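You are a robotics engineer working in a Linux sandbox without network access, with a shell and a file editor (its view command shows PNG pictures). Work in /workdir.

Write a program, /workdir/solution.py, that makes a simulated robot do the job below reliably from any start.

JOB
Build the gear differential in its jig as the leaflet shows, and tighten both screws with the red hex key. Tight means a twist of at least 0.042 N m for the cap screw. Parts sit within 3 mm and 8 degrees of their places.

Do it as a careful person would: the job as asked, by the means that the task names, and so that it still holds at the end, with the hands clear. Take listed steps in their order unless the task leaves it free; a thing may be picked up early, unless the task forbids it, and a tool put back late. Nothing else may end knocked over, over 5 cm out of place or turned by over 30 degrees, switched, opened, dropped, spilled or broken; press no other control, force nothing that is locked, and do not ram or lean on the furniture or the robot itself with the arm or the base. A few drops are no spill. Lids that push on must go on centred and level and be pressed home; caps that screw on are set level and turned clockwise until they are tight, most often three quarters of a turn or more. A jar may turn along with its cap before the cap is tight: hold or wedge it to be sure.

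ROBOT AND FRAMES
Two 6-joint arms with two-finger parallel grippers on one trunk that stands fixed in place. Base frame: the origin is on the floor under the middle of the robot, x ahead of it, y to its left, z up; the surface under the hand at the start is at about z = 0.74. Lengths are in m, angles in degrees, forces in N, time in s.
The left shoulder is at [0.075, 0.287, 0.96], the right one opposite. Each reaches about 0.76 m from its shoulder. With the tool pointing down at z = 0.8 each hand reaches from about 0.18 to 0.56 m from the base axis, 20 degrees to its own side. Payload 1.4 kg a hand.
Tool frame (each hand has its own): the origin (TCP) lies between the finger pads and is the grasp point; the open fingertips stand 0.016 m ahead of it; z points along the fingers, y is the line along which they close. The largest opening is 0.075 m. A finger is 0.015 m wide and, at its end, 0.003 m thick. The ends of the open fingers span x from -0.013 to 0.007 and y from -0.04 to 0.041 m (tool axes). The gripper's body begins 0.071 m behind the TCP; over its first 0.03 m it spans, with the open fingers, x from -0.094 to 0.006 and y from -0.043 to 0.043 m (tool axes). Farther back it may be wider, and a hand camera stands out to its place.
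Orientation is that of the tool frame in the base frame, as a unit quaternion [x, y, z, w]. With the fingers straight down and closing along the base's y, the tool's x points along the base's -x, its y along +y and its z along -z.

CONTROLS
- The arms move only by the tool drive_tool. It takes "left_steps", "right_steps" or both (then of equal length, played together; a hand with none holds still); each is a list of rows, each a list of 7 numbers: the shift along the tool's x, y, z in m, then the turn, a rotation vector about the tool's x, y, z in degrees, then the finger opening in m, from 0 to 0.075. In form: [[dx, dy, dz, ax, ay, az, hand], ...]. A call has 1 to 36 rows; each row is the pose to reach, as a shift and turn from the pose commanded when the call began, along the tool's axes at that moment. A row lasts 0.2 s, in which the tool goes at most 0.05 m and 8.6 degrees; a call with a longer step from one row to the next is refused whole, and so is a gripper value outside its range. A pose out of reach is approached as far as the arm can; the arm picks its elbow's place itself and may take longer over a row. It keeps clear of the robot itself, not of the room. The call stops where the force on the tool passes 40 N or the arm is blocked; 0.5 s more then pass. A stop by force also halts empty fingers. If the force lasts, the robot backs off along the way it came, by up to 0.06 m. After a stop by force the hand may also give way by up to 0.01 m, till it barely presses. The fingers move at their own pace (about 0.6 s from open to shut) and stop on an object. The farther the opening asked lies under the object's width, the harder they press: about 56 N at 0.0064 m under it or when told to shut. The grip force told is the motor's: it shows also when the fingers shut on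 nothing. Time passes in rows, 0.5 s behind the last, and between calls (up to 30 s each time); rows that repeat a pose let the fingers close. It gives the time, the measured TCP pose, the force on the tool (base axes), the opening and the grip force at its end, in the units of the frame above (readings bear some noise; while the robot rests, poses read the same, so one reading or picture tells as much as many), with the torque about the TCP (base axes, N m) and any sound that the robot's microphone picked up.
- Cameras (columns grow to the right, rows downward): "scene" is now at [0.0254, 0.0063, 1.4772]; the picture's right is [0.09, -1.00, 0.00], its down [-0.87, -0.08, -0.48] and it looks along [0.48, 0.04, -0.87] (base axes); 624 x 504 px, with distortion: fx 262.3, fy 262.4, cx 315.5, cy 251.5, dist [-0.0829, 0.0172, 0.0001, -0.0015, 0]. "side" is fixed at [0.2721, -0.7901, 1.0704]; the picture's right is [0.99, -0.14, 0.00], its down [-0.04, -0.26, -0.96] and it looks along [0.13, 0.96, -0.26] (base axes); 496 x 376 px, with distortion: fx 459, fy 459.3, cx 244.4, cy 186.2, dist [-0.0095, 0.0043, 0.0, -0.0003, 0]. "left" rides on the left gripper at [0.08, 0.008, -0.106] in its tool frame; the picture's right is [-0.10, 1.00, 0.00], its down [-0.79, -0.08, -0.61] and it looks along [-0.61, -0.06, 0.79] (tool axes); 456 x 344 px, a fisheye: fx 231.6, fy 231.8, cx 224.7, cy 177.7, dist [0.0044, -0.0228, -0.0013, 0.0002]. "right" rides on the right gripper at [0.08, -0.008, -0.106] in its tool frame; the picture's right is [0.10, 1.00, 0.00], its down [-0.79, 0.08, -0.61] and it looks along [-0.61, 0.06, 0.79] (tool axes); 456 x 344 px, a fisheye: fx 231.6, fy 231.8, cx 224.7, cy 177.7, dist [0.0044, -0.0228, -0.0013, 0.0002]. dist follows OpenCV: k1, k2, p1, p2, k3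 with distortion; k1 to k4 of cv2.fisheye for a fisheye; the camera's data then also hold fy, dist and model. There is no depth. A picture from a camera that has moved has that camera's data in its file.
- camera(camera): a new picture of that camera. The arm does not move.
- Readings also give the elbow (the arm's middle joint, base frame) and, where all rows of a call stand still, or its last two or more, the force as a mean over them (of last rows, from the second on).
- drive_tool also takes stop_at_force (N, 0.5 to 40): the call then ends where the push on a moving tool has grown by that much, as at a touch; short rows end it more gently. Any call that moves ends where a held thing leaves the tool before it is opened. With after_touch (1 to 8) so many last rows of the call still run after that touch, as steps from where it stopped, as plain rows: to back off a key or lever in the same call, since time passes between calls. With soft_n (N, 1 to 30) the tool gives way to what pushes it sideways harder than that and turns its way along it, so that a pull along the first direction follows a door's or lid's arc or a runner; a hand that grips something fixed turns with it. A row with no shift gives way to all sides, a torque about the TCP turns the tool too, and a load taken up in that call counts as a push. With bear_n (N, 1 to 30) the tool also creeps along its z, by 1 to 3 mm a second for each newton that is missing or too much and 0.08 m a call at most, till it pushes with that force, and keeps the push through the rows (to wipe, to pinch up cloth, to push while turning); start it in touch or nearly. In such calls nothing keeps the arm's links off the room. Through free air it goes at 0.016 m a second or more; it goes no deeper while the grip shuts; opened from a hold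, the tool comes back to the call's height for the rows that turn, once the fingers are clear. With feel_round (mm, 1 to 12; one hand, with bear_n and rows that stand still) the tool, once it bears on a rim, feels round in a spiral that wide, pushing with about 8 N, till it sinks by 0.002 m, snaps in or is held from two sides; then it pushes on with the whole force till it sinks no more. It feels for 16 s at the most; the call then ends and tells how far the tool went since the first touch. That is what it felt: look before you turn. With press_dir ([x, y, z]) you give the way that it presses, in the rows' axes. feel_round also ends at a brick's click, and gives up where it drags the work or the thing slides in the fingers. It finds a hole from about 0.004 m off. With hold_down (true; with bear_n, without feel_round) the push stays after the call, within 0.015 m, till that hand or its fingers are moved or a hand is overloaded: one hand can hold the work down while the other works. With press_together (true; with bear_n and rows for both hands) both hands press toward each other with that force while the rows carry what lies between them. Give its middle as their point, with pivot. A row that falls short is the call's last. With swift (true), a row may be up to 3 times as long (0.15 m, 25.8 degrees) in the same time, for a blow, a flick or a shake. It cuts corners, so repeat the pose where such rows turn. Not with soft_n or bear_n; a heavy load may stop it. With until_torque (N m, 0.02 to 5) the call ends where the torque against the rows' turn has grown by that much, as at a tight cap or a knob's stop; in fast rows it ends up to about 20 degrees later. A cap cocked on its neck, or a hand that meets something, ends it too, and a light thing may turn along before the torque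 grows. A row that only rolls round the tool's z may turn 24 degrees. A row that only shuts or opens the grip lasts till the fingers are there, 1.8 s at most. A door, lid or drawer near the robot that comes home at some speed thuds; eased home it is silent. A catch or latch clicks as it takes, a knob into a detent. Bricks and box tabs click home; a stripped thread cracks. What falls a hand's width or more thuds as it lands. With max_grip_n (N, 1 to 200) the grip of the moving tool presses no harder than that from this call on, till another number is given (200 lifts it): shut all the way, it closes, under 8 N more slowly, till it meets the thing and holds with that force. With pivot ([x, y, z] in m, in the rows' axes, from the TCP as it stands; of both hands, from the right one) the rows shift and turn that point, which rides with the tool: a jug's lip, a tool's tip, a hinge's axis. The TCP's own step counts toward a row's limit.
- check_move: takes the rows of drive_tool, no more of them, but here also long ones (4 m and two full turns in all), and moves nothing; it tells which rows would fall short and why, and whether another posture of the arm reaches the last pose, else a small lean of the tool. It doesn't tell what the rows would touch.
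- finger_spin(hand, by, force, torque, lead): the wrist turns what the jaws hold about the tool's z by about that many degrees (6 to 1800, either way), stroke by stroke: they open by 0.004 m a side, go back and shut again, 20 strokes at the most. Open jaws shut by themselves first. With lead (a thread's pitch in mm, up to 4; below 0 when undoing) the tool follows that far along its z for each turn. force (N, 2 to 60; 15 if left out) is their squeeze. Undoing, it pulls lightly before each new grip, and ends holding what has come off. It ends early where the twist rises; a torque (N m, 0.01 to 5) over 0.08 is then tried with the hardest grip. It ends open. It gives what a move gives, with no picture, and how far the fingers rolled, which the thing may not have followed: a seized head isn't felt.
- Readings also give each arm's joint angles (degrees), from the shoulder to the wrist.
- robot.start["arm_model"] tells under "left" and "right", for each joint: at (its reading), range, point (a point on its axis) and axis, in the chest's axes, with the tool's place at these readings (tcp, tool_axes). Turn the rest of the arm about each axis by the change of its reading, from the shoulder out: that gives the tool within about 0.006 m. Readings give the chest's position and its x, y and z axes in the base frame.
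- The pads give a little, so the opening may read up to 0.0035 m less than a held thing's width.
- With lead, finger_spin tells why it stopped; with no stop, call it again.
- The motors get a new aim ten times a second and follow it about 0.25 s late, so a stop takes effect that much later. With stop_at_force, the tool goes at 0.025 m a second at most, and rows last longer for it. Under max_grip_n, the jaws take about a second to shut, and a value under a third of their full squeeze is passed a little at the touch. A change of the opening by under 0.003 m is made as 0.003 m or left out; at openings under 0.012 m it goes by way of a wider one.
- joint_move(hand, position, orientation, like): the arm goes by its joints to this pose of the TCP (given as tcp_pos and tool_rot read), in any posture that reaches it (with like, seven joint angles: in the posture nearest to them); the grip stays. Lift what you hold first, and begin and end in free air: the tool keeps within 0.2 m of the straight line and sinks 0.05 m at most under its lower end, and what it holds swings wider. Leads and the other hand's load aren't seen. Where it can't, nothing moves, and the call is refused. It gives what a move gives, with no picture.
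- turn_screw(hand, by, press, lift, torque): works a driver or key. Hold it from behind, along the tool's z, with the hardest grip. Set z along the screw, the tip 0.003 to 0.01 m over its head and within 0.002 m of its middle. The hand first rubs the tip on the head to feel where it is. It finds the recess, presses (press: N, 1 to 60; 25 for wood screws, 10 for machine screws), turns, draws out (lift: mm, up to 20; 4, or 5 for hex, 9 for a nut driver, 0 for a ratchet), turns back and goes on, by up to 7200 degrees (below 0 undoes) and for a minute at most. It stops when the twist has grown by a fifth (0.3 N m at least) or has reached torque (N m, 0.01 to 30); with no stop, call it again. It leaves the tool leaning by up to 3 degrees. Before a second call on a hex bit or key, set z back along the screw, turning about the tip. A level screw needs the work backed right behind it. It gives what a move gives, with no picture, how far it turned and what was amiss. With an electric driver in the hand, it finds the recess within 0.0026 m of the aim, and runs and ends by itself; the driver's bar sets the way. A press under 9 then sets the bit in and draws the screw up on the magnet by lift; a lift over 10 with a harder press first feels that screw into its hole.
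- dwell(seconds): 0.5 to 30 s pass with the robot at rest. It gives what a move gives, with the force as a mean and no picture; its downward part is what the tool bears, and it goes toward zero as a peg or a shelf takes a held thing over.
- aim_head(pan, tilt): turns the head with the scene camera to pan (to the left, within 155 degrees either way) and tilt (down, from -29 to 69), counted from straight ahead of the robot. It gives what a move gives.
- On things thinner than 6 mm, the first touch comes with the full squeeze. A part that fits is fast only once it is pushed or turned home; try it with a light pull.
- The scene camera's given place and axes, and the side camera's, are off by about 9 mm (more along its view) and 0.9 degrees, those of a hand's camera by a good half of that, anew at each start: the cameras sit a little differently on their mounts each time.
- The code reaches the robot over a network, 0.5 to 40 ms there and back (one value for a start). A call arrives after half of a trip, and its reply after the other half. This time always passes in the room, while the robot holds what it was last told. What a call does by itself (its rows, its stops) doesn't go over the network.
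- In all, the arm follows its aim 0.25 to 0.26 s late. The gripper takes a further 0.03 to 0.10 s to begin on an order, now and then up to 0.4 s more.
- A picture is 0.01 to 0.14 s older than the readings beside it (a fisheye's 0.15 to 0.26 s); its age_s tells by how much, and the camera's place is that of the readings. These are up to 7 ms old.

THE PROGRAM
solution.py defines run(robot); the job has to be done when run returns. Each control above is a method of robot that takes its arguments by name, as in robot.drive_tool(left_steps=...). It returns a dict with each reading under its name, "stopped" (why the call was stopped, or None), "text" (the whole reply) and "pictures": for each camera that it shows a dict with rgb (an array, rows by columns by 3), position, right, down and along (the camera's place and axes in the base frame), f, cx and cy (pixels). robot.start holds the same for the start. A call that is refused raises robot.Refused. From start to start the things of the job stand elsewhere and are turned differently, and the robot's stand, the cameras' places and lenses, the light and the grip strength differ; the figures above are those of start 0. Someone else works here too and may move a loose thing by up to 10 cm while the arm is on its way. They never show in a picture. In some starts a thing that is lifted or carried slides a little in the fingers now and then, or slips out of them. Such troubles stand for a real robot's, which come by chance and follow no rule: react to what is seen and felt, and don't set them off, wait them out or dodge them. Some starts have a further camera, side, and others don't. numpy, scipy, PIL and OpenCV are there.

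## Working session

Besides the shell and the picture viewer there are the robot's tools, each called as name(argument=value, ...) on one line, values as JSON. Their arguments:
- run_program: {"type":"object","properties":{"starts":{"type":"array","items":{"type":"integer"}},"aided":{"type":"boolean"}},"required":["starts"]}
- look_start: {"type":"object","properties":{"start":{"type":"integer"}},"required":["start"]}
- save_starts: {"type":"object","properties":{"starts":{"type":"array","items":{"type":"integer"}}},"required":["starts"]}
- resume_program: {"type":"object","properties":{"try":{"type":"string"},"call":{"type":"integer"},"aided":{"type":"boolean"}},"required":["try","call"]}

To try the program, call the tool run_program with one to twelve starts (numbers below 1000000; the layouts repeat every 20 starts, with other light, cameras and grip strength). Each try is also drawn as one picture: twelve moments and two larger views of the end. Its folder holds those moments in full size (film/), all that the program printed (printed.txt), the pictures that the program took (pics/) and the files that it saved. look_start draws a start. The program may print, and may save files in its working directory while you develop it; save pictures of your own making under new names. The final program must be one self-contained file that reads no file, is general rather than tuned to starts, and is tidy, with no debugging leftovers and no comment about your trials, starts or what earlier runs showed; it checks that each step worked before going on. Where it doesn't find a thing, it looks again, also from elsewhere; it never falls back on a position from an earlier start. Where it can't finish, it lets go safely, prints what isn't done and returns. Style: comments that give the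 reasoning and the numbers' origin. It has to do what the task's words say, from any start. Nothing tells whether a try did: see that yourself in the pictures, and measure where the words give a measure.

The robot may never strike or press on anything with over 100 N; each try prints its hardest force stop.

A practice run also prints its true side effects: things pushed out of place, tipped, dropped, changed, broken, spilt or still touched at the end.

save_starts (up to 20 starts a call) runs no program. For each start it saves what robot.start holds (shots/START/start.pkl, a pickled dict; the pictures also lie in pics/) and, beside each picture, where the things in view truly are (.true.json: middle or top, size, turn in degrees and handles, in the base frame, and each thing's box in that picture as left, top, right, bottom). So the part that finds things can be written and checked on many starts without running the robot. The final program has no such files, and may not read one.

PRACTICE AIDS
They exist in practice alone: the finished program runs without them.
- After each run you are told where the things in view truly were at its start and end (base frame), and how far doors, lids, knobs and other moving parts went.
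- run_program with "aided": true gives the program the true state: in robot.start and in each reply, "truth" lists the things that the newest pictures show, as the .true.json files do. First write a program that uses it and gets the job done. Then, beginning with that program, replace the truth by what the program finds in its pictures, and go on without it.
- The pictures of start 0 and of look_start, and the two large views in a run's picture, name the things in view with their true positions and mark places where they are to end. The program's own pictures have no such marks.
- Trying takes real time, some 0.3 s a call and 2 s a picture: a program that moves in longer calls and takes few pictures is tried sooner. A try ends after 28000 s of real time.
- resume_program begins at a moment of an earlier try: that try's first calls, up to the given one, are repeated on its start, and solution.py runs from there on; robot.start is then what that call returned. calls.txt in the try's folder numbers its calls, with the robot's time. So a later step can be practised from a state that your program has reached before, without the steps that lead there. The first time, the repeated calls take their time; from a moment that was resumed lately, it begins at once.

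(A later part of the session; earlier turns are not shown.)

```bash
cd /workdir && cat src/a_base.py src/b_shape.py src/c_models.py
```

```text
import itertools
import math

import numpy as np
import cv2
from scipy.spatial.transform import Rotation

RAD = math.pi / 180
X, Y, Z = np.eye(3)
norm = np.linalg.norm


def unit(v):
    v = np.asarray(v, float)
    return v / (norm(v, axis=-1, keepdims=True) + 1e-12)


def rot(v):
    """Rotation matrix of a rotation vector in radians."""
    return cv2.Rodrigues(np.asarray(v, float))[0]


def rotvec(R):
    return Rotation.from_matrix(R[:3, :3]).as_rotvec()


def frame(p=(0, 0, 0), R=None):
    T = np.eye(4)
    T[:3, 3] = p
    if R is not None:
        T[:3, :3] = R
    return T


def inv(T):
    return frame(-T[:3, :3].T @ T[:3, 3], T[:3, :3].T)


def apply(T, pts):
    return np.asarray(pts, float) @ T[:3, :3].T + T[:3, 3]


def rx(a):
    c, s = math.cos(a), math.sin(a)
    return np.array([[1, 0, 0], [0, c, -s], [0, s, c]])


def ry(a):
    c, s = math.cos(a), math.sin(a)
    return np.array([[c, 0, s], [0, 1, 0], [-s, 0, c]])


def rz(a):
    c, s = math.cos(a), math.sin(a)
    return np.array([[c, -s, 0], [s, c, 0], [0, 0, 1]])


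def wrap(a, period=2 * math.pi):
    return (a + period / 2) % period - period / 2


def nudge(T, d):
    """T shifted by d[:3] and turned about its own origin by d[3:], in the outer axes."""
    return frame(T[:3, 3] + d[:3], rot(d[3:6]) @ T[:3, :3])


def gap(A, B):
    """The d for which nudge(B, d) is A."""
    return np.r_[A[:3, 3] - B[:3, 3], rotvec(A[:3, :3] @ B[:3, :3].T)]


class Chain:
    """Kinematics of one arm, with the link lengths taken from the robot's arm model.

    Joint vectors are in radians and mirrored for the left arm, so both arms share one set of
    formulas: azimuth, shoulder, elbow, wrist pitch, wrist swing (0 is straight) and roll.
    """

    def __init__(self, start, hand):
        m = start["arm_model"][hand]
        P, A = np.array(m["point"]), np.array(m["axis"])
        self.sign = np.array([1, 1, 1, 1, 1, 1] if A[0][2] > 0 else [-1, 1, 1, 1, -1, -1], float)
        self.base = np.array([P[0][0], P[0][1], P[1][2]]) + np.round(start["chest position"], 3)
        wrist = P[5] + A[5] * np.linalg.lstsq(np.c_[A[5], -A[6]], P[6] - P[5], rcond=None)[0][0]
        self.l = np.round([norm((P[1] - P[0])[:2]), norm(P[3] - P[1]), norm(P[4] - P[3]), norm(wrist - P[4])], 4)
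        self.tip = np.array(m["tool_axes"]) @ (np.array(m["tcp"]) - wrist)
        fore = P[4] - P[3]
        self.crank = (m["at"][1] + m["at"][3]) * RAD - math.atan2(norm(fore[:2]), fore[2])
        ends = np.array([self.joints(e) for e in np.array(m["range"]).T])
        self.lo, self.hi = ends.min(0), ends.max(0)

    def joints(self, reading):
        q = np.array(reading, float)[[0, 1, 3, 4, 5, 6]]
        q[4] -= 90
        return q * self.sign * RAD

    def reading(self, q):
        q = q / self.sign / RAD
        return [q[0], q[1], 0.0, q[2], q[3], q[4] + 90, q[5]]

    def links(self, q):
        """The tool's frame, and a point on and the direction of each joint's axis."""
        R1 = rz(q[0])
        out, side = R1[:, 0], R1[:, 1]
        pts = [self.base, self.base + self.l[0] * out]
        for length, a in zip(self.l[1:], (q[1], q[1] + q[2] - self.crank, q[1] + q[2] + q[3])):
            pts.append(pts[-1] + length * (math.sin(a) * out + math.cos(a) * Z))
        R4 = R1 @ ry(q[1] + q[2] + q[3])
        R = R4 @ rx(q[4]) @ rz(q[5])
        return (frame(pts[4] + R @ self.tip, R), np.array(pts + [pts[4]]),
                np.array([Z, side, side, side, R4[:, 0], R[:, 2]]))

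    def fk(self, q):
        return self.links(q)[0]

    def jacobian(self, q):
        T, pts, axes = self.links(q)
        return np.vstack([np.cross(axes, T[:3, 3] - pts).T, axes.T])

    def ik(self, T):
        """Elbow-up joints for the tool frame T (limits unchecked), or None beyond the arm's length."""
        R = T[:3, :3]
        w = T[:3, 3] - R @ self.tip - self.base
        az = math.atan2(w[1], w[0])
        S = rz(-az) @ R
        swing = -math.asin(max(-1, min(1, S[1, 2])))
        pitch = math.atan2(S[0, 2], S[2, 2]) % (2 * math.pi)
        roll = math.atan2(S[1, 0], S[1, 1])
        u = math.hypot(w[0], w[1]) - self.l[0] - self.l[3] * math.sin(pitch)
        v = w[2] - self.l[3] * math.cos(pitch)
        a, b = self.l[1:3]
        c = (u * u + v * v - a * a - b * b) / (2 * a * b)
        if abs(c) >= 1:
            return None
        bend = math.acos(c)
        q2 = math.atan2(u, v) - math.atan2(b * math.sin(bend), a + b * c)
        q3 = bend + self.crank
        return np.array([az, q2, q3, pitch - q2 - q3, swing, roll])


# ---------------------------------------------------------------------------- solid models

MM = 0.001
# Typical picture colours of an upward face, when the table's wood is scaled to WOOD.
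WOOD = (215, 183, 133)
PAINT = dict(wood=WOOD, white=(208, 208, 208), black=(28, 28, 28), dark=(58, 58, 62), finger=(55, 55, 55),
             grey=(160, 160, 164), shade=(85, 85, 90), steel=(170, 170, 172), blue=(98, 134, 168),
             navy=(35, 55, 80), orange=(235, 125, 30), rust=(185, 75, 8), hole=(70, 30, 8), brass=(190, 150, 65),
             gold=(185, 135, 35), green=(95, 175, 120), cyan=(110, 175, 205), red=(235, 65, 50))


class Cone:
    """A cylinder or frustum (mm) from z0 to z1 along the z of the frame `at`; `cut` removes material."""

    def __init__(self, paint, z0, z1, r0, r1=None, at=None, cut=False, edges=True):
        self.paint, self.cut, self.edges = paint, cut, edges
        self.z, self.r = np.array([z0, z1]) * MM, np.array([r0, r0 if r1 is None else r1]) * MM
        self.T = np.eye(4) if at is None else at
        self.slope = (self.r[1] - self.r[0]) / (self.z[1] - self.z[0])

    def distance(self, pts):
        p = (pts - self.T[:3, 3]) @ self.T[:3, :3]
        side = np.hypot(p[..., 0], p[..., 1]) - self.r[0] - self.slope * (p[..., 2] - self.z[0])
        return np.maximum(side / math.hypot(1, self.slope), np.maximum(self.z[0] - p[..., 2], p[..., 2] - self.z[1]))

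    def creases(self, step):
        for z, r in zip(self.z, self.r):
            n = 4 * max(2, round(r * math.pi / 2 / step))
            a = (np.arange(n) + 0.5) * 2 * math.pi / n
            yield (apply(self.T, np.c_[r * np.cos(a), r * np.sin(a), z + 0 * a]),
                   np.c_[-np.sin(a), np.cos(a), 0 * a] @ self.T[:3, :3].T)

    def limbs(self, eye, step):
        """Points on, and directions of, the two lines that outline the mantle as seen from `eye`."""
        e = (eye - self.T[:3, 3]) @ self.T[:3, :3]
        c = (self.r[0] + self.slope * (e[2] - self.z[0])) / (math.hypot(e[0], e[1]) + 1e-9)
        if abs(c) < 0.97:
            for s in (-1, 1):
                a = math.atan2(e[1], e[0]) + s * math.acos(c)
                yield along(*apply(self.T, np.c_[self.r * math.cos(a), self.r * math.sin(a), self.z]), step)

    def span(self, eye, rays):
        """Where the rays enter and leave."""
        o, d = (eye - self.T[:3, 3]) @ self.T[:3, :3], self.T[:3, :3].T @ rays.T
        dz = d[2] + 1e-12
        s0, s1 = (self.z[0] - o[2]) / dz, (self.z[1] - o[2]) / dz
        r, dr = self.r[0] + self.slope * (o[2] - self.z[0]), self.slope * dz
        a = d[0] ** 2 + d[1] ** 2 - dr ** 2 + 1e-14
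        b = o[0] * d[0] + o[1] * d[1] - r * dr
        disc = b * b - a * (o[0] ** 2 + o[1] ** 2 - r * r)
        root = np.sqrt(np.maximum(disc, 0))
        t0, t1 = (-b - root) / a, (-b + root) / a
        t0, t1 = np.where((a < 0) & (dr < 0), -9.0, t0), np.where((a < 0) & (dr > 0), 9.0, t1)
        return np.where(disc < 0, 9.0, np.maximum(t0, np.minimum(s0, s1))), np.minimum(t1, np.maximum(s0, s1))

    def normal(self, pts):
        p = (pts - self.T[:3, 3]) @ self.T[:3, :3]
        n = unit(p * [1, 1, 0]) - self.slope * Z
        n[p[:, 2] < self.z[0] + 1e-6], n[p[:, 2] > self.z[1] - 1e-6] = -Z, Z
        return unit(n) @ self.T[:3, :3].T


class Block:
    """A convex body with eight corners (mm): two quadrilaterals, joined corner to corner."""

    FACES = ((0, 1, 2, 3), (4, 5, 6, 7), (0, 1, 5, 4), (1, 2, 6, 5), (2, 3, 7, 6), (3, 0, 4, 7))
    EDGES = ((0, 1), (1, 2), (2, 3), (3, 0), (4, 5), (5, 6), (6, 7), (7, 4), (0, 4), (1, 5), (2, 6), (3, 7))

    def __init__(self, paint, corners, at=None, cut=False, edges=True):
        self.paint, self.cut, self.edges = paint, cut, edges
        self.v = apply(np.eye(4) if at is None else at, np.array(corners) * MM)
        f = self.v[np.array(self.FACES)]
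        n = unit(np.cross(f[:, 2] - f[:, 0], f[:, 3] - f[:, 1]) * 1e6)
        self.n = n * np.sign(((f.mean(1) - self.v.mean(0)) * n).sum(1))[:, None]
        self.d = (f.mean(1) * self.n).sum(1)

    def distance(self, pts):
        return (pts @ self.n.T - self.d).max(-1)

    def creases(self, step):
        return (along(self.v[i], self.v[j], step) for i, j in self.EDGES)

    def limbs(self, eye, step):
        return ()

    def span(self, eye, rays):
        speed = self.n @ rays.T + 1e-12
        t = (self.d - self.n @ eye)[:, None] / speed
        return np.where(speed < 0, t, -9.0).max(0), np.where(speed > 0, t, 9.0).min(0)

    def normal(self, pts):
        return self.n[(pts @ self.n.T - self.d).argmax(1)]


def along(a, b, step):
    n = max(1, round(norm(b - a) / step))
    return a + (b - a) * ((np.arange(n) + 0.5) / n)[:, None], np.tile(unit(b - a), (n, 1))


def box(paint, z0, z1, wx, wy, **more):
    return Block(paint, [(sx * wx / 2, sy * wy / 2, z) for z in (z0, z1)
                         for sx, sy in ((-1, -1), (1, -1), (1, 1), (-1, 1))], **more)


def spot(x, y, z=0, turn=0):
    """The frame at (x, y, z) mm in axes turned about z by `turn` degrees."""
    return frame(rz(turn * RAD) @ np.array([x, y, z]) * MM, rz(turn * RAD))


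class Shape:
    """Convex pieces laid over one another in order; a later piece overrides the earlier ones."""

    def __init__(self, pieces, step):
        self.pieces, self.step = pieces, step * MM
        self.solid = np.array([not p.cut for p in pieces])
        self.colour = np.array([PAINT[p.paint] for p in pieces], float)
        found = [(pts, tan, np.full(len(pts), i)) for i, p in enumerate(pieces) for pts, tan in p.creases(self.step)]
        pts, tan, owner = (np.concatenate(a) for a in zip(*found))
        hull = pts[self.solid[owner]]
        self.lo, self.hi = hull.min(0), hull.max(0)
        self.mid = (self.lo + self.hi) / 2
        self.radius = norm(hull - self.mid, axis=1).max() + self.step
        # A piece's edge is an edge of the whole only where there is both air and material round it.
        u = unit(np.cross(tan, [0.31, 0.53, 0.79]))
        v = np.cross(tan, u)
        filled = sum(self.distance(pts + 1e-4 * (math.cos(a) * u + math.sin(a) * v)) < 0 for a in np.arange(12) * 0.524)
        keep = (filled > 0) & (filled < 12) & np.array([p.edges for p in pieces])[owner]
        self.pts, self.tan, self.owner = pts[keep], tan[keep], owner[keep]
        self.skin = pts[(filled > 0) & (filled < 12)]

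    def distance(self, pts):
        """About how far the points are from the surface (negative inside)."""
        d = np.full(pts.shape[:-1], 9.0)
        for p in self.pieces:
            d = np.maximum(d, -p.distance(pts)) if p.cut else np.minimum(d, p.distance(pts))
        return d

    def outline(self, eye):
        found = [(pts, tan, np.full(len(pts), i)) for i, p in enumerate(self.pieces) if p.edges and not p.cut
                 for pts, tan in p.limbs(eye, self.step)]
        return [np.concatenate(a) for a in zip((self.pts, self.tan, self.owner), *found)]

    def cast(self, eye, rays):
        """The distance to the first surface along each ray (9 for a miss), and that surface's piece."""
        spans = np.array([p.span(eye, rays) for p in self.pieces])
        t0, t1 = spans[:, 0], spans[:, 1]
        t = np.where(t0 < t1, np.where(self.solid[:, None], t0, t1), 9.0)
        t[t < 0] = 9.0
        if not self.solid.all():
            inside, probe = np.zeros(t.shape, bool), t + 2e-6
            for j, solid in enumerate(self.solid):
                hit = (t0[j] < probe) & (probe < t1[j])
                inside = inside | hit if solid else inside & ~hit
            t[~inside] = 9.0
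        return t.min(0), t.argmin(0)

    def normals(self, pts, piece):
        n = np.zeros_like(pts)
        for i in np.unique(piece):
            n[piece == i] = self.pieces[i].normal(pts[piece == i]) * (1 if self.solid[i] else -1)
        return n


class Thing:
    """A shape at a place."""

    def __init__(self, name, shape, T=None):
        self.name, self.shape, self.T = name, shape, T

    def at(self, T):
        return Thing(self.name, self.shape, T)

    def distance(self, pts):
        return self.shape.distance((pts - self.T[:3, 3]) @ self.T[:3, :3])

    def centre(self):
        return apply(self.T, self.shape.mid)


TABLE = 0.74


def trace(things, eye, rays):
    """Depth, expected colour and index of the thing (-1 for the table) that each ray meets."""
    depth = np.where(rays[:, 2] < -0.02, (TABLE - eye[2]) / np.minimum(rays[:, 2], -0.02), 8.0)
    colour, which = np.tile(np.array(WOOD, float), (len(rays), 1)), np.full(len(rays), -1)
    for k, thing in enumerate(things):
        shape, R = thing.shape, thing.T[:3, :3]
        to = thing.centre() - eye
        near = np.flatnonzero(rays @ to > math.sqrt(to @ to - shape.radius ** 2) if norm(to) > shape.radius
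                              else np.ones(len(rays)))
        if len(near):
            o, d = (eye - thing.T[:3, 3]) @ R, rays[near] @ R
            t, piece = shape.cast(o, d)
            hit = t < depth[near]
            near, t, piece = near[hit], t[hit], piece[hit]
            # The light comes from above: walls look about two thirds as bright as tops.
            up = shape.normals(o + t[:, None] * d[hit], piece) @ R[2]
            depth[near], which[near] = t, k
            colour[near] = shape.colour[piece] * (0.68 + 0.32 * np.maximum(up, -0.5))[:, None]
    return depth, colour, which


def plate():
    return [box("black", 0, 7.8, 179, 179), box("white", 7.8, 7.85, 179, 179)]


def tube(x, y, top, outer, inner=0):
    at = spot(x, y)
    return [Cone("grey", 7.8, top, outer, at=at)] + [Cone("black", 9, top, inner, at=at, cut=True)] * (inner > 0)


def bolt_circle(paint, z0, z1, r, angles, cut=True):
    return [Cone(paint, z0, z1, r, at=spot(PITCH / MM, 0, 0, a), cut=cut) for a in angles]


def planet(turn):
    at = frame(R=rz(turn * RAD) @ ry(90 * RAD))
    return [Cone("steel", 5, 24.5, 2, at=at), Cone("gold", 8.3, 13.9, 3.1, 6.9, at=at)]


# The kit's dimensions in mm, measured in close pictures. Each part's z is its axis, upward as it is built in;
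# the jig and the boards have the base's axes when they stand square to the robot.
PITCH = 22.5 * MM  # radius of the circle of screw holes and dowels
KEY_TUBE = (55, -48)
SHAPES = {
    "jig": Shape([box("blue", 0, 15.2, 83, 118.8), box("grey", 15.2, 42.8, 42.9, 50.6),
                  box("shade", 15.2, 42.8, 20.2, 28.3, cut=True)], 2.5),
    "gear board": Shape(plate() + [box("grey", 7.8, 22.9, 31.3, 39.4, at=spot(-42.1, -42.1)),
                                   box("shade", 7.9, 22.9, 20.4, 28.6, at=spot(-42.1, -42.1), cut=True)]
                        + tube(-55.2, 55, 38.6, 8.4, 4.5) + tube(42, -38, 19.4, 5.5) + tube(0, 25, 13, 3.6), 3),
    "flange board": Shape(plate() + tube(*KEY_TUBE, 43.4, 7.9, 2.2) + tube(-8.1, -22, 22.6, 4.75, 2.4)
                          + tube(-8.1, -66, 22.6, 4.75, 2.4)
                          + [Cone("dark", 7.8, 16.5, 21.4, at=spot(-45, 45)), Cone("grey", 16.5, 19.3, 15.6, at=spot(-45, 45)),
                             Cone("dark", 7.8, 16, 13.4, at=spot(-58, -25)), Cone("shade", 16, 19.1, 8.6, at=spot(-58, -25))], 3),
    "case": Shape([box("orange", 0, 14.5, 27.6, 19.6), Cone("orange", 14.5, 38.3, 27),
                   Cone("rust", 19.5, 38.3, 17.5, cut=True), Cone("hole", 0, 19.5, 4.4, cut=True)]
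                  + [box("rust", 29.5, 38.3, 50.8, 5.2, at=spot(0, 0, 0, a), cut=True) for a in (45, 135)]
                  + bolt_circle("hole", 28, 38.3, 2.4, (0, 180)) + bolt_circle("steel", 38.3, 44, 1.75, (90, 270), False), 1.5),
    "sun": Shape([Cone("steel", 0, 1, 3, 4), Cone("steel", 1, 29.8, 4), Cone("grey", 29.8, 34.1, 14),
                  Cone("grey", 34.1, 38, 14, 7.2)], 1.2),
    "cross": Shape([box("dark", -3.6, 3.6, 10, 10)] + sum((planet(a) for a in (0, 90, 180, 270)), []), 1.2),
    "gasket": Shape([Cone("green", 0, 1.5, 27.1), Cone("green", 0, 1.5, 17.3, cut=True)]
                    + bolt_circle("hole", 0, 1.5, 2.1, (0, 90, 180, 270)), 1.5),
    "ring": Shape([Cone("dark", 0, 7.2, 28.8), Cone("dark", 7.2, 9.9, 17, 12), Cone("grey", 9.9, 21, 9.7),
                   Cone("black", 0, 21, 4.4, cut=True)] + bolt_circle("black", 0, 7.2, 2.1, (0, 90, 180, 270)), 1.5),
    "bearing": Shape([Cone("steel", 0, 8, 15.9), Cone("cyan", 7.9, 8.02, 14.9), Cone("steel", 7.9, 8.04, 11.7),
                      Cone("shade", 0, 8.04, 10.5, cut=True)], 1.2),
    "cup": Shape([Cone("brass", 0, 22, 8), Cone("hole", 12, 22, 5, cut=True), box("hole", 15, 22, 17, 4.9, cut=True)], 1),
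    "screw": Shape([Cone("black", 0, 14, 2), Cone("dark", 14, 18, 3.3)], 0.8),
    "key": Shape([Cone("steel", 0, 65, 1.75), Cone("red", 65, 78.4, 5.8), box("red", 78.4, 94, 54.5, 13.2)], 1.5),
}
# A finger's cross-sections from its tip back: tool z, back edge (x), inner and outer face (y from the gap).
FINGER = ((16, -6, 0, 2.7), (-10.3, -29.2, 0.8, 7.6), (-48.3, -62.8, 3.6, 23), (-54, -76, 3.8, 26.6))
FINGER_FRONT = 5.9


def finger_shape(opening):
    half = opening / MM / 2
    cuts = [[[(x, s * (half + y), z) for x, y in ((FINGER_FRONT, inner), (FINGER_FRONT, outer), (back, outer), (back, inner))]
             for z, back, inner, outer in FINGER] for s in (1, -1)]
    return Shape([Block("finger", c[i] + c[i + 1]) for c in cuts for i in range(3)], 1.5)


# The rest of the hand, a little oversize: slide rails, wrist motors, and the camera on its stalk.
PALM = Shape([box("finger", -101, -54, 102, 128, at=spot(-44, 0)), Cone("finger", -205, -101, 40, at=spot(-44, 0)),
              box("finger", -140, -112, 110, 30, at=spot(30, 0))], 6)
LENS = Shape([box("finger", -34, 3, 50, 50)], 6)
SHAPES["open"] = finger_shape(0.075)
```

```bash
cd /workdir && cat src/d_view.py src/e_world.py
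```

```text
# ---------------------------------------------------------------------------- pictures and fitting

class View:
    """A picture with its lens and the best known place of its camera (columns right, down, along)."""

    def __init__(self, pic):
        self.rgb = pic["rgb"]
        self.f, self.c = np.array([pic["f"], pic.get("fy", pic["f"])]), np.array([pic["cx"], pic["cy"]])
        self.k = np.array(pic.get("dist", np.zeros(5)), float)
        self.fisheye = pic.get("model") == "fisheye"
        U, _, Vt = np.linalg.svd(np.array([pic["right"], pic["down"], pic["along"]], float).T)
        self.told = frame(pic["position"], U @ Vt)
        self.T = self.told.copy()
        self.free = np.ones(self.rgb.shape[:2], np.uint8)
        self.own = []
        self.gain = np.ones(3, np.float32)
        self.cache = {}

    def bend(self, a):
        """Picture radius (in focal lengths) of a ray at the angle `a` from the optical axis."""
        k = self.k
        if self.fisheye:
            s = a * a
            return a * (1 + s * (k[0] + s * (k[1] + s * (k[2] + s * k[3]))))
        r = np.tan(np.minimum(a, 1.15))
        return r * (1 + r * r * (k[0] + r * r * k[1]))

    def project(self, pts):
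        p = (pts - self.T[:3, 3]) @ self.T[:3, :3]
        r = np.hypot(p[..., 0], p[..., 1]) + 1e-12
        return p[..., :2] * (self.bend(np.minimum(np.arctan2(r, p[..., 2]), 1.5)) / r)[..., None] * self.f + self.c

    def rays(self, px):
        m = (np.asarray(px, float) - self.c) / self.f
        r = np.hypot(m[..., 0], m[..., 1]) + 1e-12
        table = np.linspace(0, 1.5 if self.fisheye else 1.15, 300)
        a = np.interp(r, self.bend(table), table)
        return np.concatenate([m * (np.sin(a) / r)[..., None], np.cos(a)[..., None]], -1) @ self.T[:3, :3].T

    def on_plane(self, px, z):
        d = self.rays(px)
        return self.T[:3, 3] + d * ((z - self.T[2, 3]) / np.minimum(d[..., 2], -0.02))[..., None]

    def usable(self, px):
        h, w = self.free.shape
        x, y = np.rint(px[..., 0]).astype(int), np.rint(px[..., 1]).astype(int)
        return (x > 2) & (x < w - 3) & (y > 2) & (y < h - 3) & (self.free[y.clip(0, h - 1), x.clip(0, w - 1)] > 0)

    def balance(self):
        """Scales the channels so that the table looks like WOOD, whatever the light and exposure."""
        h, w = self.free.shape
        px = np.stack(np.meshgrid(np.arange(10, w - 10, 5), np.arange(5, h - 10, 5)), -1).reshape(-1, 2)
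        c = self.rgb[px[:, 1], px[:, 0]].astype(float) + 1
        warm = np.log(c[:, 0] / c[:, 2])
        wood = (warm > 0.2) & (warm < 0.9) & (c[:, 0] > 60) & (c[:, 1] > 0.7 * c[:, 0]) & self.usable(px)
        if wood.sum() > 50:
            self.gain = (WOOD / np.median(c[wood], 0)).astype(np.float32)
        self.cache = {}

    def smooth(self, blur):
        if blur not in self.cache:
            self.cache[blur] = cv2.GaussianBlur(self.rgb * self.gain, (0, 0), blur)
        return self.cache[blur]

    def sample(self, px, blur=0.6):
        grid = px.reshape(-1, px.shape[-2], 2).astype(np.float32)
        return cv2.remap(self.smooth(blur), grid, None, cv2.INTER_CUBIC if blur < 1 else cv2.INTER_LINEAR,
                         borderMode=cv2.BORDER_REPLICATE).reshape(px.shape[:-1] + (3,))


class Edges:
    """The edges of one thing that a view should show, with the colour step expected across each."""

    def __init__(self, view, thing, others=(), most=400):
        self.view, self.thing = view, thing
        eye = view.T[:3, 3]
        pts, tan, owner = thing.shape.outline(apply(inv(thing.T), eye))
        pts, tan = apply(thing.T, pts), tan @ thing.T[:3, :3].T
        px = view.project(pts)
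        way = view.project(pts + 1e-5 * tan) - px
        # An edge seen nearly end-on tells nothing.
        ok = np.flatnonzero(view.usable(px) & (norm(way, axis=1) * norm(pts - eye, axis=1) > 0.3e-5 * view.f[0]))
        if len(ok) > 2 * most:
            ok = ok[np.linspace(0, len(ok) - 1, 2 * most).astype(int)]
        pts, px, owner, n = pts[ok], px[ok], owner[ok], unit(way[ok] * 1e3)[:, ::-1] * [1, -1]
        scene = [thing] + [t for t in list(others) + view.own if t.name != thing.name]
        probes = view.rays(px[:, None] + np.array([-1.8, -0.15, 0.15, 1.8])[:, None] * n[:, None])
        depth, colour, which = (a.reshape((len(px), 4) + a.shape[1:]) for a in trace(scene, eye, probes.reshape(-1, 3)))
        step = colour[:, 2] - colour[:, 1]
        size = norm(step, axis=1)
        off = depth[:, 1:3] - norm(pts - eye, axis=1)[:, None]
        ok = (np.abs(off.min(1)) < 3.5 * MM) & (size > 25) & (which[:, 1:3] == 0).any(1)
        # Two edges closer than the lens's blur push each other's peaks apart, so they count less.
        crowd = (norm(colour[:, 0] - colour[:, 1], axis=1) + norm(colour[:, 3] - colour[:, 2], axis=1)) / (size + 1)
        self.pts, self.px, self.n, self.owner = pts[ok], px[ok], n[ok], owner[ok]
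        self.step, self.size, self.clean = unit(step[ok]), size[ok], 1 / (1 + 3 * crowd[ok] ** 2)
        self.rim = (which[ok, 1] != which[ok, 2])
        self.flow = np.stack([view.project(self.pts + 1e-5 * a) - self.px for a in np.eye(3)], -1) / 1e-5

    def motion(self, about):
        """Pixels moved (N x 2 x 6) for a shift of the thing and a turn about the point `about`."""
        return np.concatenate([self.flow, np.cross((self.pts - about)[:, None], self.flow)], -1)

    def response(self, px, blur):
        """From about -1 to 1: how well the picture shows each edge at the pixels `px` (... x N x 2)."""
        d = self.n * max(1.2, blur)
        change = self.view.sample(px + d, blur) - self.view.sample(px - d, blur)
        fit = (change * self.step).sum(-1)
        return np.tanh(fit / (0.3 * self.size + 8)) * np.abs(fit) / (norm(change, axis=-1) + 3)

    def measure(self, reach):
        """How far across each edge the picture shows it (pixels), and how much to trust that."""
        s = np.arange(-reach - 1, reach + 1.01, 0.5)
        line = self.view.sample(self.px[:, None] + s[:, None] * self.n[:, None])
        change = line[:, 2:] - line[:, :-2]
        fit = (change * self.step[:, None]).sum(-1)
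        a, b, c = fit[:, :-2], fit[:, 1:-1], fit[:, 2:]
        good = np.tanh(b / (0.15 * self.size[:, None] + 4)) * (b / (norm(change[:, 1:-1], axis=-1) + 1)) ** 2
        good = good * ((b >= a) & (b > c) & (b > 3))
        i = (good * np.exp(-0.5 * (s[2:-2] / reach) ** 2)).argmax(1)
        j = np.arange(len(i))
        a, b, c = a[j, i], b[j, i], c[j, i]
        return s[2:-2][i] + 0.25 * ((a - c) / np.minimum(a - 2 * b + c, -1e-6)).clip(-1, 1), good[j, i] * self.clean


EDGE_NOISE = 0.6  # pixels; wider than one edge point's scatter, as neighbouring points share their errors


def solve(J, r, w, info, pull, width):
    """Robust least squares for J d = r with a prior (information `info`, centred on `pull`)."""
    d = np.zeros(J.shape[1])
    for scale in (width, width, width * 0.6, width * 0.4, width * 0.25, 0, 0):
        k = w / (1 + ((r - J @ d) / max(scale, 0.5)) ** 2) ** 2 / EDGE_NOISE ** 2
        H = J.T @ (J * k[:, None]) + info
        d = np.linalg.solve(H, J.T @ (k * r) + info @ pull)
    return d, H


def search(sets, motions, cov, rounds=5, count=400):
    """The offset, within about two deviations `cov` of none, at which the edges match best."""
    rng = np.random.default_rng(0)
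    root = np.linalg.cholesky(cov)
    picks = [np.linspace(0, len(e.px) - 1, min(len(e.px), 90)).astype(int) for e in sets]
    thin = []
    for e, k in zip(sets, picks):
        t = object.__new__(Edges)
        t.view, t.px, t.n, t.step, t.size = e.view, e.px[k], e.n[k], e.step[k], e.size[k]
        thin.append(t)
    flows = [m[k] @ root for m, k in zip(motions, picks)]
    reach = math.sqrt(np.mean(np.concatenate([(f ** 2).sum((1, 2)) for f in flows])))
    best, width = np.zeros((1, len(cov))), 1.1
    for _ in range(rounds):
        z = np.r_[best, best[rng.integers(len(best), size=count)] + width * rng.standard_normal((count, len(cov)))]
        blur = min((1, 2, 3, 5, 8), key=lambda b: abs(b - 0.35 * width * reach))
        score = sum(t.response(t.px + np.moveaxis(f @ z.T, -1, 0), blur).sum(1) for t, f in zip(thin, flows))
        score = score / sum(len(k) for k in picks) - 0.004 * (z ** 2).sum(1)
        best, width = z[np.argsort(-score)[:12]], width * 0.5
    return root @ best[0]


def spread(mm, degrees):
    return np.diag(np.r_[np.broadcast_to(mm, 3) * MM, np.broadcast_to(degrees, 3) * RAD] ** 2)


def agreement(sets):
    """The share of the expected edges that the picture shows within about a pixel."""
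    total = hits = 0
    for e in sets:
        r, w = e.measure(2)
        total += e.clean.sum()
        hits += (np.minimum(w * 1.6, e.clean) * np.exp(-(r / 1.1) ** 4)).sum()
    return hits / (total + 2)


def locate_camera(view, marks, others, cov):
    """Moves the view's camera, from a guess with the covariance `cov`, to where the `marks` fit."""
    guess, info = view.T.copy(), np.linalg.inv(cov)
    wide = cov[3:, 3:].trace() + cov[:3, :3].trace() / 0.04 > 0.014 ** 2
    H, sets = info, []
    for reach in (None, 5, 3, 2) if wide else (4, 2):
        sets = [e for e in (Edges(view, t, others) for t in marks) if len(e.px) > 5]
        if not sets:
            return 0.0, cov
        motions = [-e.motion(view.T[:3, 3]) for e in sets]
        if reach is None:
            d = search(sets, motions, cov, 6, 600)
        else:
            J = np.concatenate([np.einsum("ni,nij->nj", e.n, m) for e, m in zip(sets, motions)])
            r, w = (np.concatenate(a) for a in zip(*(e.measure(reach) for e in sets)))
            d, H = solve(J, r, w, info, gap(guess, view.T), reach)
        view.T = nudge(view.T, d)
    for e in sets:
        e.px = view.project(e.pts)
    return agreement(sets), np.linalg.inv(H)


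def fit_thing(thing, views, others, cov, reaches=(None, 3, 2, 2), extra=None):
    """Moves `thing`, from a guess whose centre and turn have the covariance `cov`, to where the views show it.

    Returns the share of its edges that the views show there and the covariance that is left.
    """
    pivot = frame(thing.shape.mid)
    guess, info = thing.T @ pivot, np.linalg.inv(cov)
    H, sets = info, []
    for reach in reaches:
        sets = [e for e in (Edges(v, thing, others) for v in views) if len(e.px) > 3]
        if not sets:
            return 0.0, cov
        now = thing.T @ pivot
        motions = [e.motion(now[:3, 3]) for e in sets]
        if reach is None:
            d = search(sets, motions, cov, 4, 200)
        else:
            J = np.concatenate([np.einsum("ni,nij->nj", e.n, m) for e, m in zip(sets, motions)])
            r, w = (np.concatenate(a) for a in zip(*(e.measure(reach) for e in sets)))
            d, H = solve(J, r, w, info, gap(guess, now), reach)
        thing.T = nudge(now, d) @ inv(pivot)
    for e, m in zip(sets, motions):
        e.px = e.px + m @ d
    return agreement(sets), np.linalg.inv(H)


# ---------------------------------------------------------------------------- where things truly are

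class Arm:
    """One arm's readings, and the corrections that turn them into true places.

    The corrections are joint offsets (0-5), the shoulder's place (6-11), the camera's seat (12-17), sag under
    the arm's weight (18-21) and a slack (22-27) for the rest, which holds near the present pose only.
    """

    SLACK = np.r_[[0.8 * MM] * 3, [0.15 * RAD] * 3]
    DOUBT = np.r_[[2.5 * RAD] * 6, [10 * MM] * 3, [0.3 * RAD] * 3, 4 * MM, 3 * MM, 6 * MM, [0.35 * RAD] * 3,
                  [1.2 * RAD] * 4, SLACK]

    def __init__(self, start, name):
        self.name, self.chain, self.fix = name, Chain(start, name), np.zeros(len(self.DOUBT))
        self.opening = self.fingers = None
        self.read(start)
        self.seat = inv(self.chain.fk(self.q)) @ View(start["pictures"][name]).told

    def read(self, reply):
        told = frame(reply[self.name + "_tcp_pos"], Rotation.from_quat(reply[self.name + "_tool_rot"]).as_matrix())
        joints = self.chain.joints(reply[self.name + "_joint angles"])
        # The joint readings are rounded to 0.1 degree, 0.7 mm at the tool; the tool's place is read more finely.
        J, weight = self.chain.jacobian(joints), np.diag([1e4] * 3 + [5e2] * 3)
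        self.q = joints + np.linalg.lstsq(np.r_[weight @ J, 2e3 * np.eye(6)],
                                          np.r_[weight @ gap(told, self.chain.fk(joints)), np.zeros(6)], rcond=None)[0]
        self.force = np.array(reply[self.name + "_ft_force"])
        opening = reply[self.name + "_opening"]
        if self.opening is None or abs(opening - self.opening) > 0.15 * MM:
            self.opening, self.fingers = opening, finger_shape(opening)

    def bend(self, q, fix):
        fore = math.sin(q[1] + q[2] - self.chain.crank)
        return fix[:6] + [0, fix[18] * math.sin(q[1]) + fix[19] * fore, fix[20] * fore, fix[21] * math.sin(sum(q[1:4])), 0, 0]

    def stand(self, fix):
        return nudge(frame(self.chain.base), fix[6:12]) @ frame(-self.chain.base)

    def tool(self, q=None, fix=None):
        q, fix = self.q if q is None else q, self.fix if fix is None else fix
        return nudge(self.stand(fix) @ self.chain.fk(q + self.bend(q, fix)), fix[22:])

    def eye(self, fix=None):
        """The camera in the tool's frame."""
        return self.seat @ nudge(np.eye(4), (self.fix if fix is None else fix)[12:18])

    def joints_for(self, T, margin=3 * RAD):
        """The readings at which the tool is truly at T; None if they are not well within the arm's range."""
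        q = self.chain.ik(inv(self.stand(self.fix)) @ nudge(T, -self.fix[22:]))
        if q is None:
            return None
        q = q - self.bend(q - self.bend(q, self.fix), self.fix)
        # Near the stretched elbow small steps of the tool need large ones of the joints.
        fine = (q > self.chain.lo + margin).all() and (q < self.chain.hi - margin).all() and q[2] > self.chain.crank + 4 * margin
        return q if fine else None

    def leverage(self, about, camera=False):
        """How each correction shifts (at the point `about`) and turns what rides on the tool or on the camera."""
        def pose(fix):
            return self.tool(fix=fix) @ self.eye(fix) if camera else self.tool(fix=fix)
        T = pose(self.fix)
        steps = np.array([pose(self.fix + 1e-6 * e) for e in np.eye(len(self.fix))]) @ inv(T) - np.eye(4)
        return np.r_[(steps[:, :3] @ np.r_[about, 1]).T, steps[:, (2, 0, 1), (1, 2, 0)].T] / 1e-6

    def body(self, T=None, fingers=None):
        T = self.tool() if T is None else T
        return [Thing(self.name + " fingers", fingers or self.fingers, T), Thing(self.name + " palm", PALM, T),
                Thing(self.name + " lens", LENS, T @ self.seat)]


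class World:
    """The arms' corrections and the things' places, estimated together by a Kalman filter.

    The jig defines the frame. Every picture measures things against its camera, so what counts for a fit, the
    place of one thing against another, is known far better than the readings alone would tell.
    """

    def __init__(self, arms, names):
        self.arms, self.things, self.grips, self.slot = arms, {}, {}, {}
        n = 0
        for name, size in [(a.name, len(a.fix)) for a in arms] + [(name, 6) for name in names]:
            self.slot[name], n = slice(n, n + size), n + size
        self.P = np.zeros((n, n))
        for arm in arms:
            self.P[self.slot[arm.name], self.slot[arm.name]] = np.diag(arm.DOUBT ** 2)

    def put(self, thing, cov, arm=None):
        """Starts a thing afresh at its present place, in `arm`'s fingers if given; `cov` is in the base's axes."""
        s, turn = self.slot[thing.name], np.kron(np.eye(2), thing.T[:3, :3])
        self.P[s], self.P[:, s] = 0, 0
        self.P[s, s] = turn.T @ cov @ turn
        self.things[thing.name] = thing
        self.grips.pop(thing.name, None)
        if arm:
            self.grips[thing.name] = arm, inv(arm.tool()) @ thing.T

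    def loosen(self, thing, cov):
        s, turn = self.slot[thing.name], np.kron(np.eye(2), thing.T[:3, :3])
        self.P[s, s] += turn.T @ cov @ turn

    def forget(self, name):
        self.things.pop(name, None)
        self.grips.pop(name, None)

    def held(self, arm):
        return next((self.things[name] for name, (a, _) in self.grips.items() if a is arm), None)

    def slacken(self, arm, cov):
        s = slice(self.slot[arm.name].stop - 6, self.slot[arm.name].stop)
        self.P[s, s] += cov

    def read(self, reply):
        for arm in self.arms:
            before = arm.q
            arm.read(reply)
            way = np.abs(arm.q - before) @ [1, 1, 1, 0.6, 0.6, 0.3]
            # The slack is forgotten over some 25 degrees of joint travel, and play shows at the least movement.
            keep = math.exp(-way / (25 * RAD) - 0.02 * min(1, way / (0.7 * RAD)))
            s = slice(self.slot[arm.name].stop - 6, self.slot[arm.name].stop)
            arm.fix[22:] *= keep
            self.P[s] *= keep
            self.P[:, s] *= keep
            self.slacken(arm, np.diag(arm.SLACK ** 2) * (1 - keep ** 2))
        self.carry()

    def carry(self):
        for name, (arm, grip) in self.grips.items():
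            self.things[name].T = arm.tool() @ grip

    def correct(self, A, S, found, left):
        """Takes in that the quantity A x, of covariance S, was `found`, with the covariance `left`."""
        K = self.P @ A.T @ np.linalg.inv(S)
        self.P -= K @ (S - left) @ K.T
        x = K @ found
        for arm in self.arms:
            arm.fix += x[self.slot[arm.name]]
        for name, thing in self.things.items():
            mid = frame(thing.shape.mid)
            step = mid @ nudge(np.eye(4), x[self.slot[name]]) @ inv(mid)
            thing.T = thing.T @ step
            if name in self.grips:
                self.grips[name] = self.grips[name][0], self.grips[name][1] @ step
        self.carry()

    def leverage(self, thing, about):
        """How the state shifts (at the point `about`) and turns a thing."""
        A = np.zeros((6, len(self.P)))
        if thing.name in self.slot:
            R = thing.T[:3, :3]
            A[:, self.slot[thing.name]] = np.block([[R, np.cross(R.T, about - thing.centre()).T], [0 * R, R]])
        arm = self.grips[thing.name][0] if thing.name in self.grips else next(
            (a for a in self.arms if thing.name == a.name + " fingers"), None)
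        if arm:
            A[:, self.slot[arm.name]] = arm.leverage(about)
        return A

    def doubt(self, a, b, about):
        """The covariance of thing a's place against thing b's, at the point `about`."""
        A = self.leverage(a, about) - self.leverage(b, about)
        return A @ self.P @ A.T

    def scene(self, arm):
        """Everything that `arm`'s camera can see or that can hide something from it."""
        return list(self.things.values()) + [t for a in self.arms for t in a.body()[:1 if a is arm else 3]]

    def orient(self, arm, view, marks):
        """Finds the camera roughly from all marks at once, while its place is too vague for any single one."""
        A = np.zeros((6, len(self.P)))
        A[:, self.slot[arm.name]] = arm.leverage(view.T[:3, 3], True)
        S = A @ self.P @ A.T
        if S[3:, 3:].trace() < (0.8 * RAD) ** 2:
            return True
        if locate_camera(view, marks, self.scene(arm), S)[0] < 0.4:
            return False
        noise = spread(3, 0.6)
        self.correct(A, S + noise, gap(view.T, arm.tool() @ arm.eye()), 0 * S)
        return True

    def measure(self, arm, view, thing, need):
        """Fits one thing in a picture and takes that in if at least the share `need` of its edges shows.

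        Returns that share, or None if too little of the thing can be seen from there to tell.
        """
        view.T, scene, centre = arm.tool() @ arm.eye(), self.scene(arm), thing.centre()
        ray = centre - view.T[:3, 3]
        if unit(ray) @ view.T[:3, 2] < 0.25:
            return None
        edges = Edges(view, thing, scene)
        if edges.clean.sum() < 10:
            return None
        A = self.leverage(thing, centre)
        A[:, self.slot[arm.name]] -= arm.leverage(centre, True)
        # Blur and glare move outlines by some tenths of a pixel: that mostly looks like another distance.
        pixel, size = norm(ray) / view.f[0], 2 * edges.px.std(0).max() + 3
        S = A @ self.P @ A.T + spread(0.12 * pixel / MM, 0.25 / size / RAD)
        S[:3, :3] += np.outer(ray, ray) * (0.3 / size) ** 2
        flow = edges.motion(centre)
        vague = math.sqrt(np.einsum("nij,jk,nik->", flow, S, flow) / len(flow))
        trial = thing.at(thing.T)
        score, left = fit_thing(trial, [view], scene, S, (None, 3, 2, 2) if vague > 2 else (3, 2))
        mid = frame(thing.shape.mid)
        found = gap(trial.T @ mid, thing.T @ mid)
        self.last = found, vague, found @ np.linalg.solve(S, found)  #dev
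        if score >= need:
            self.correct(A, S, found, left)
            view.T = arm.tool() @ arm.eye()
        return score
```

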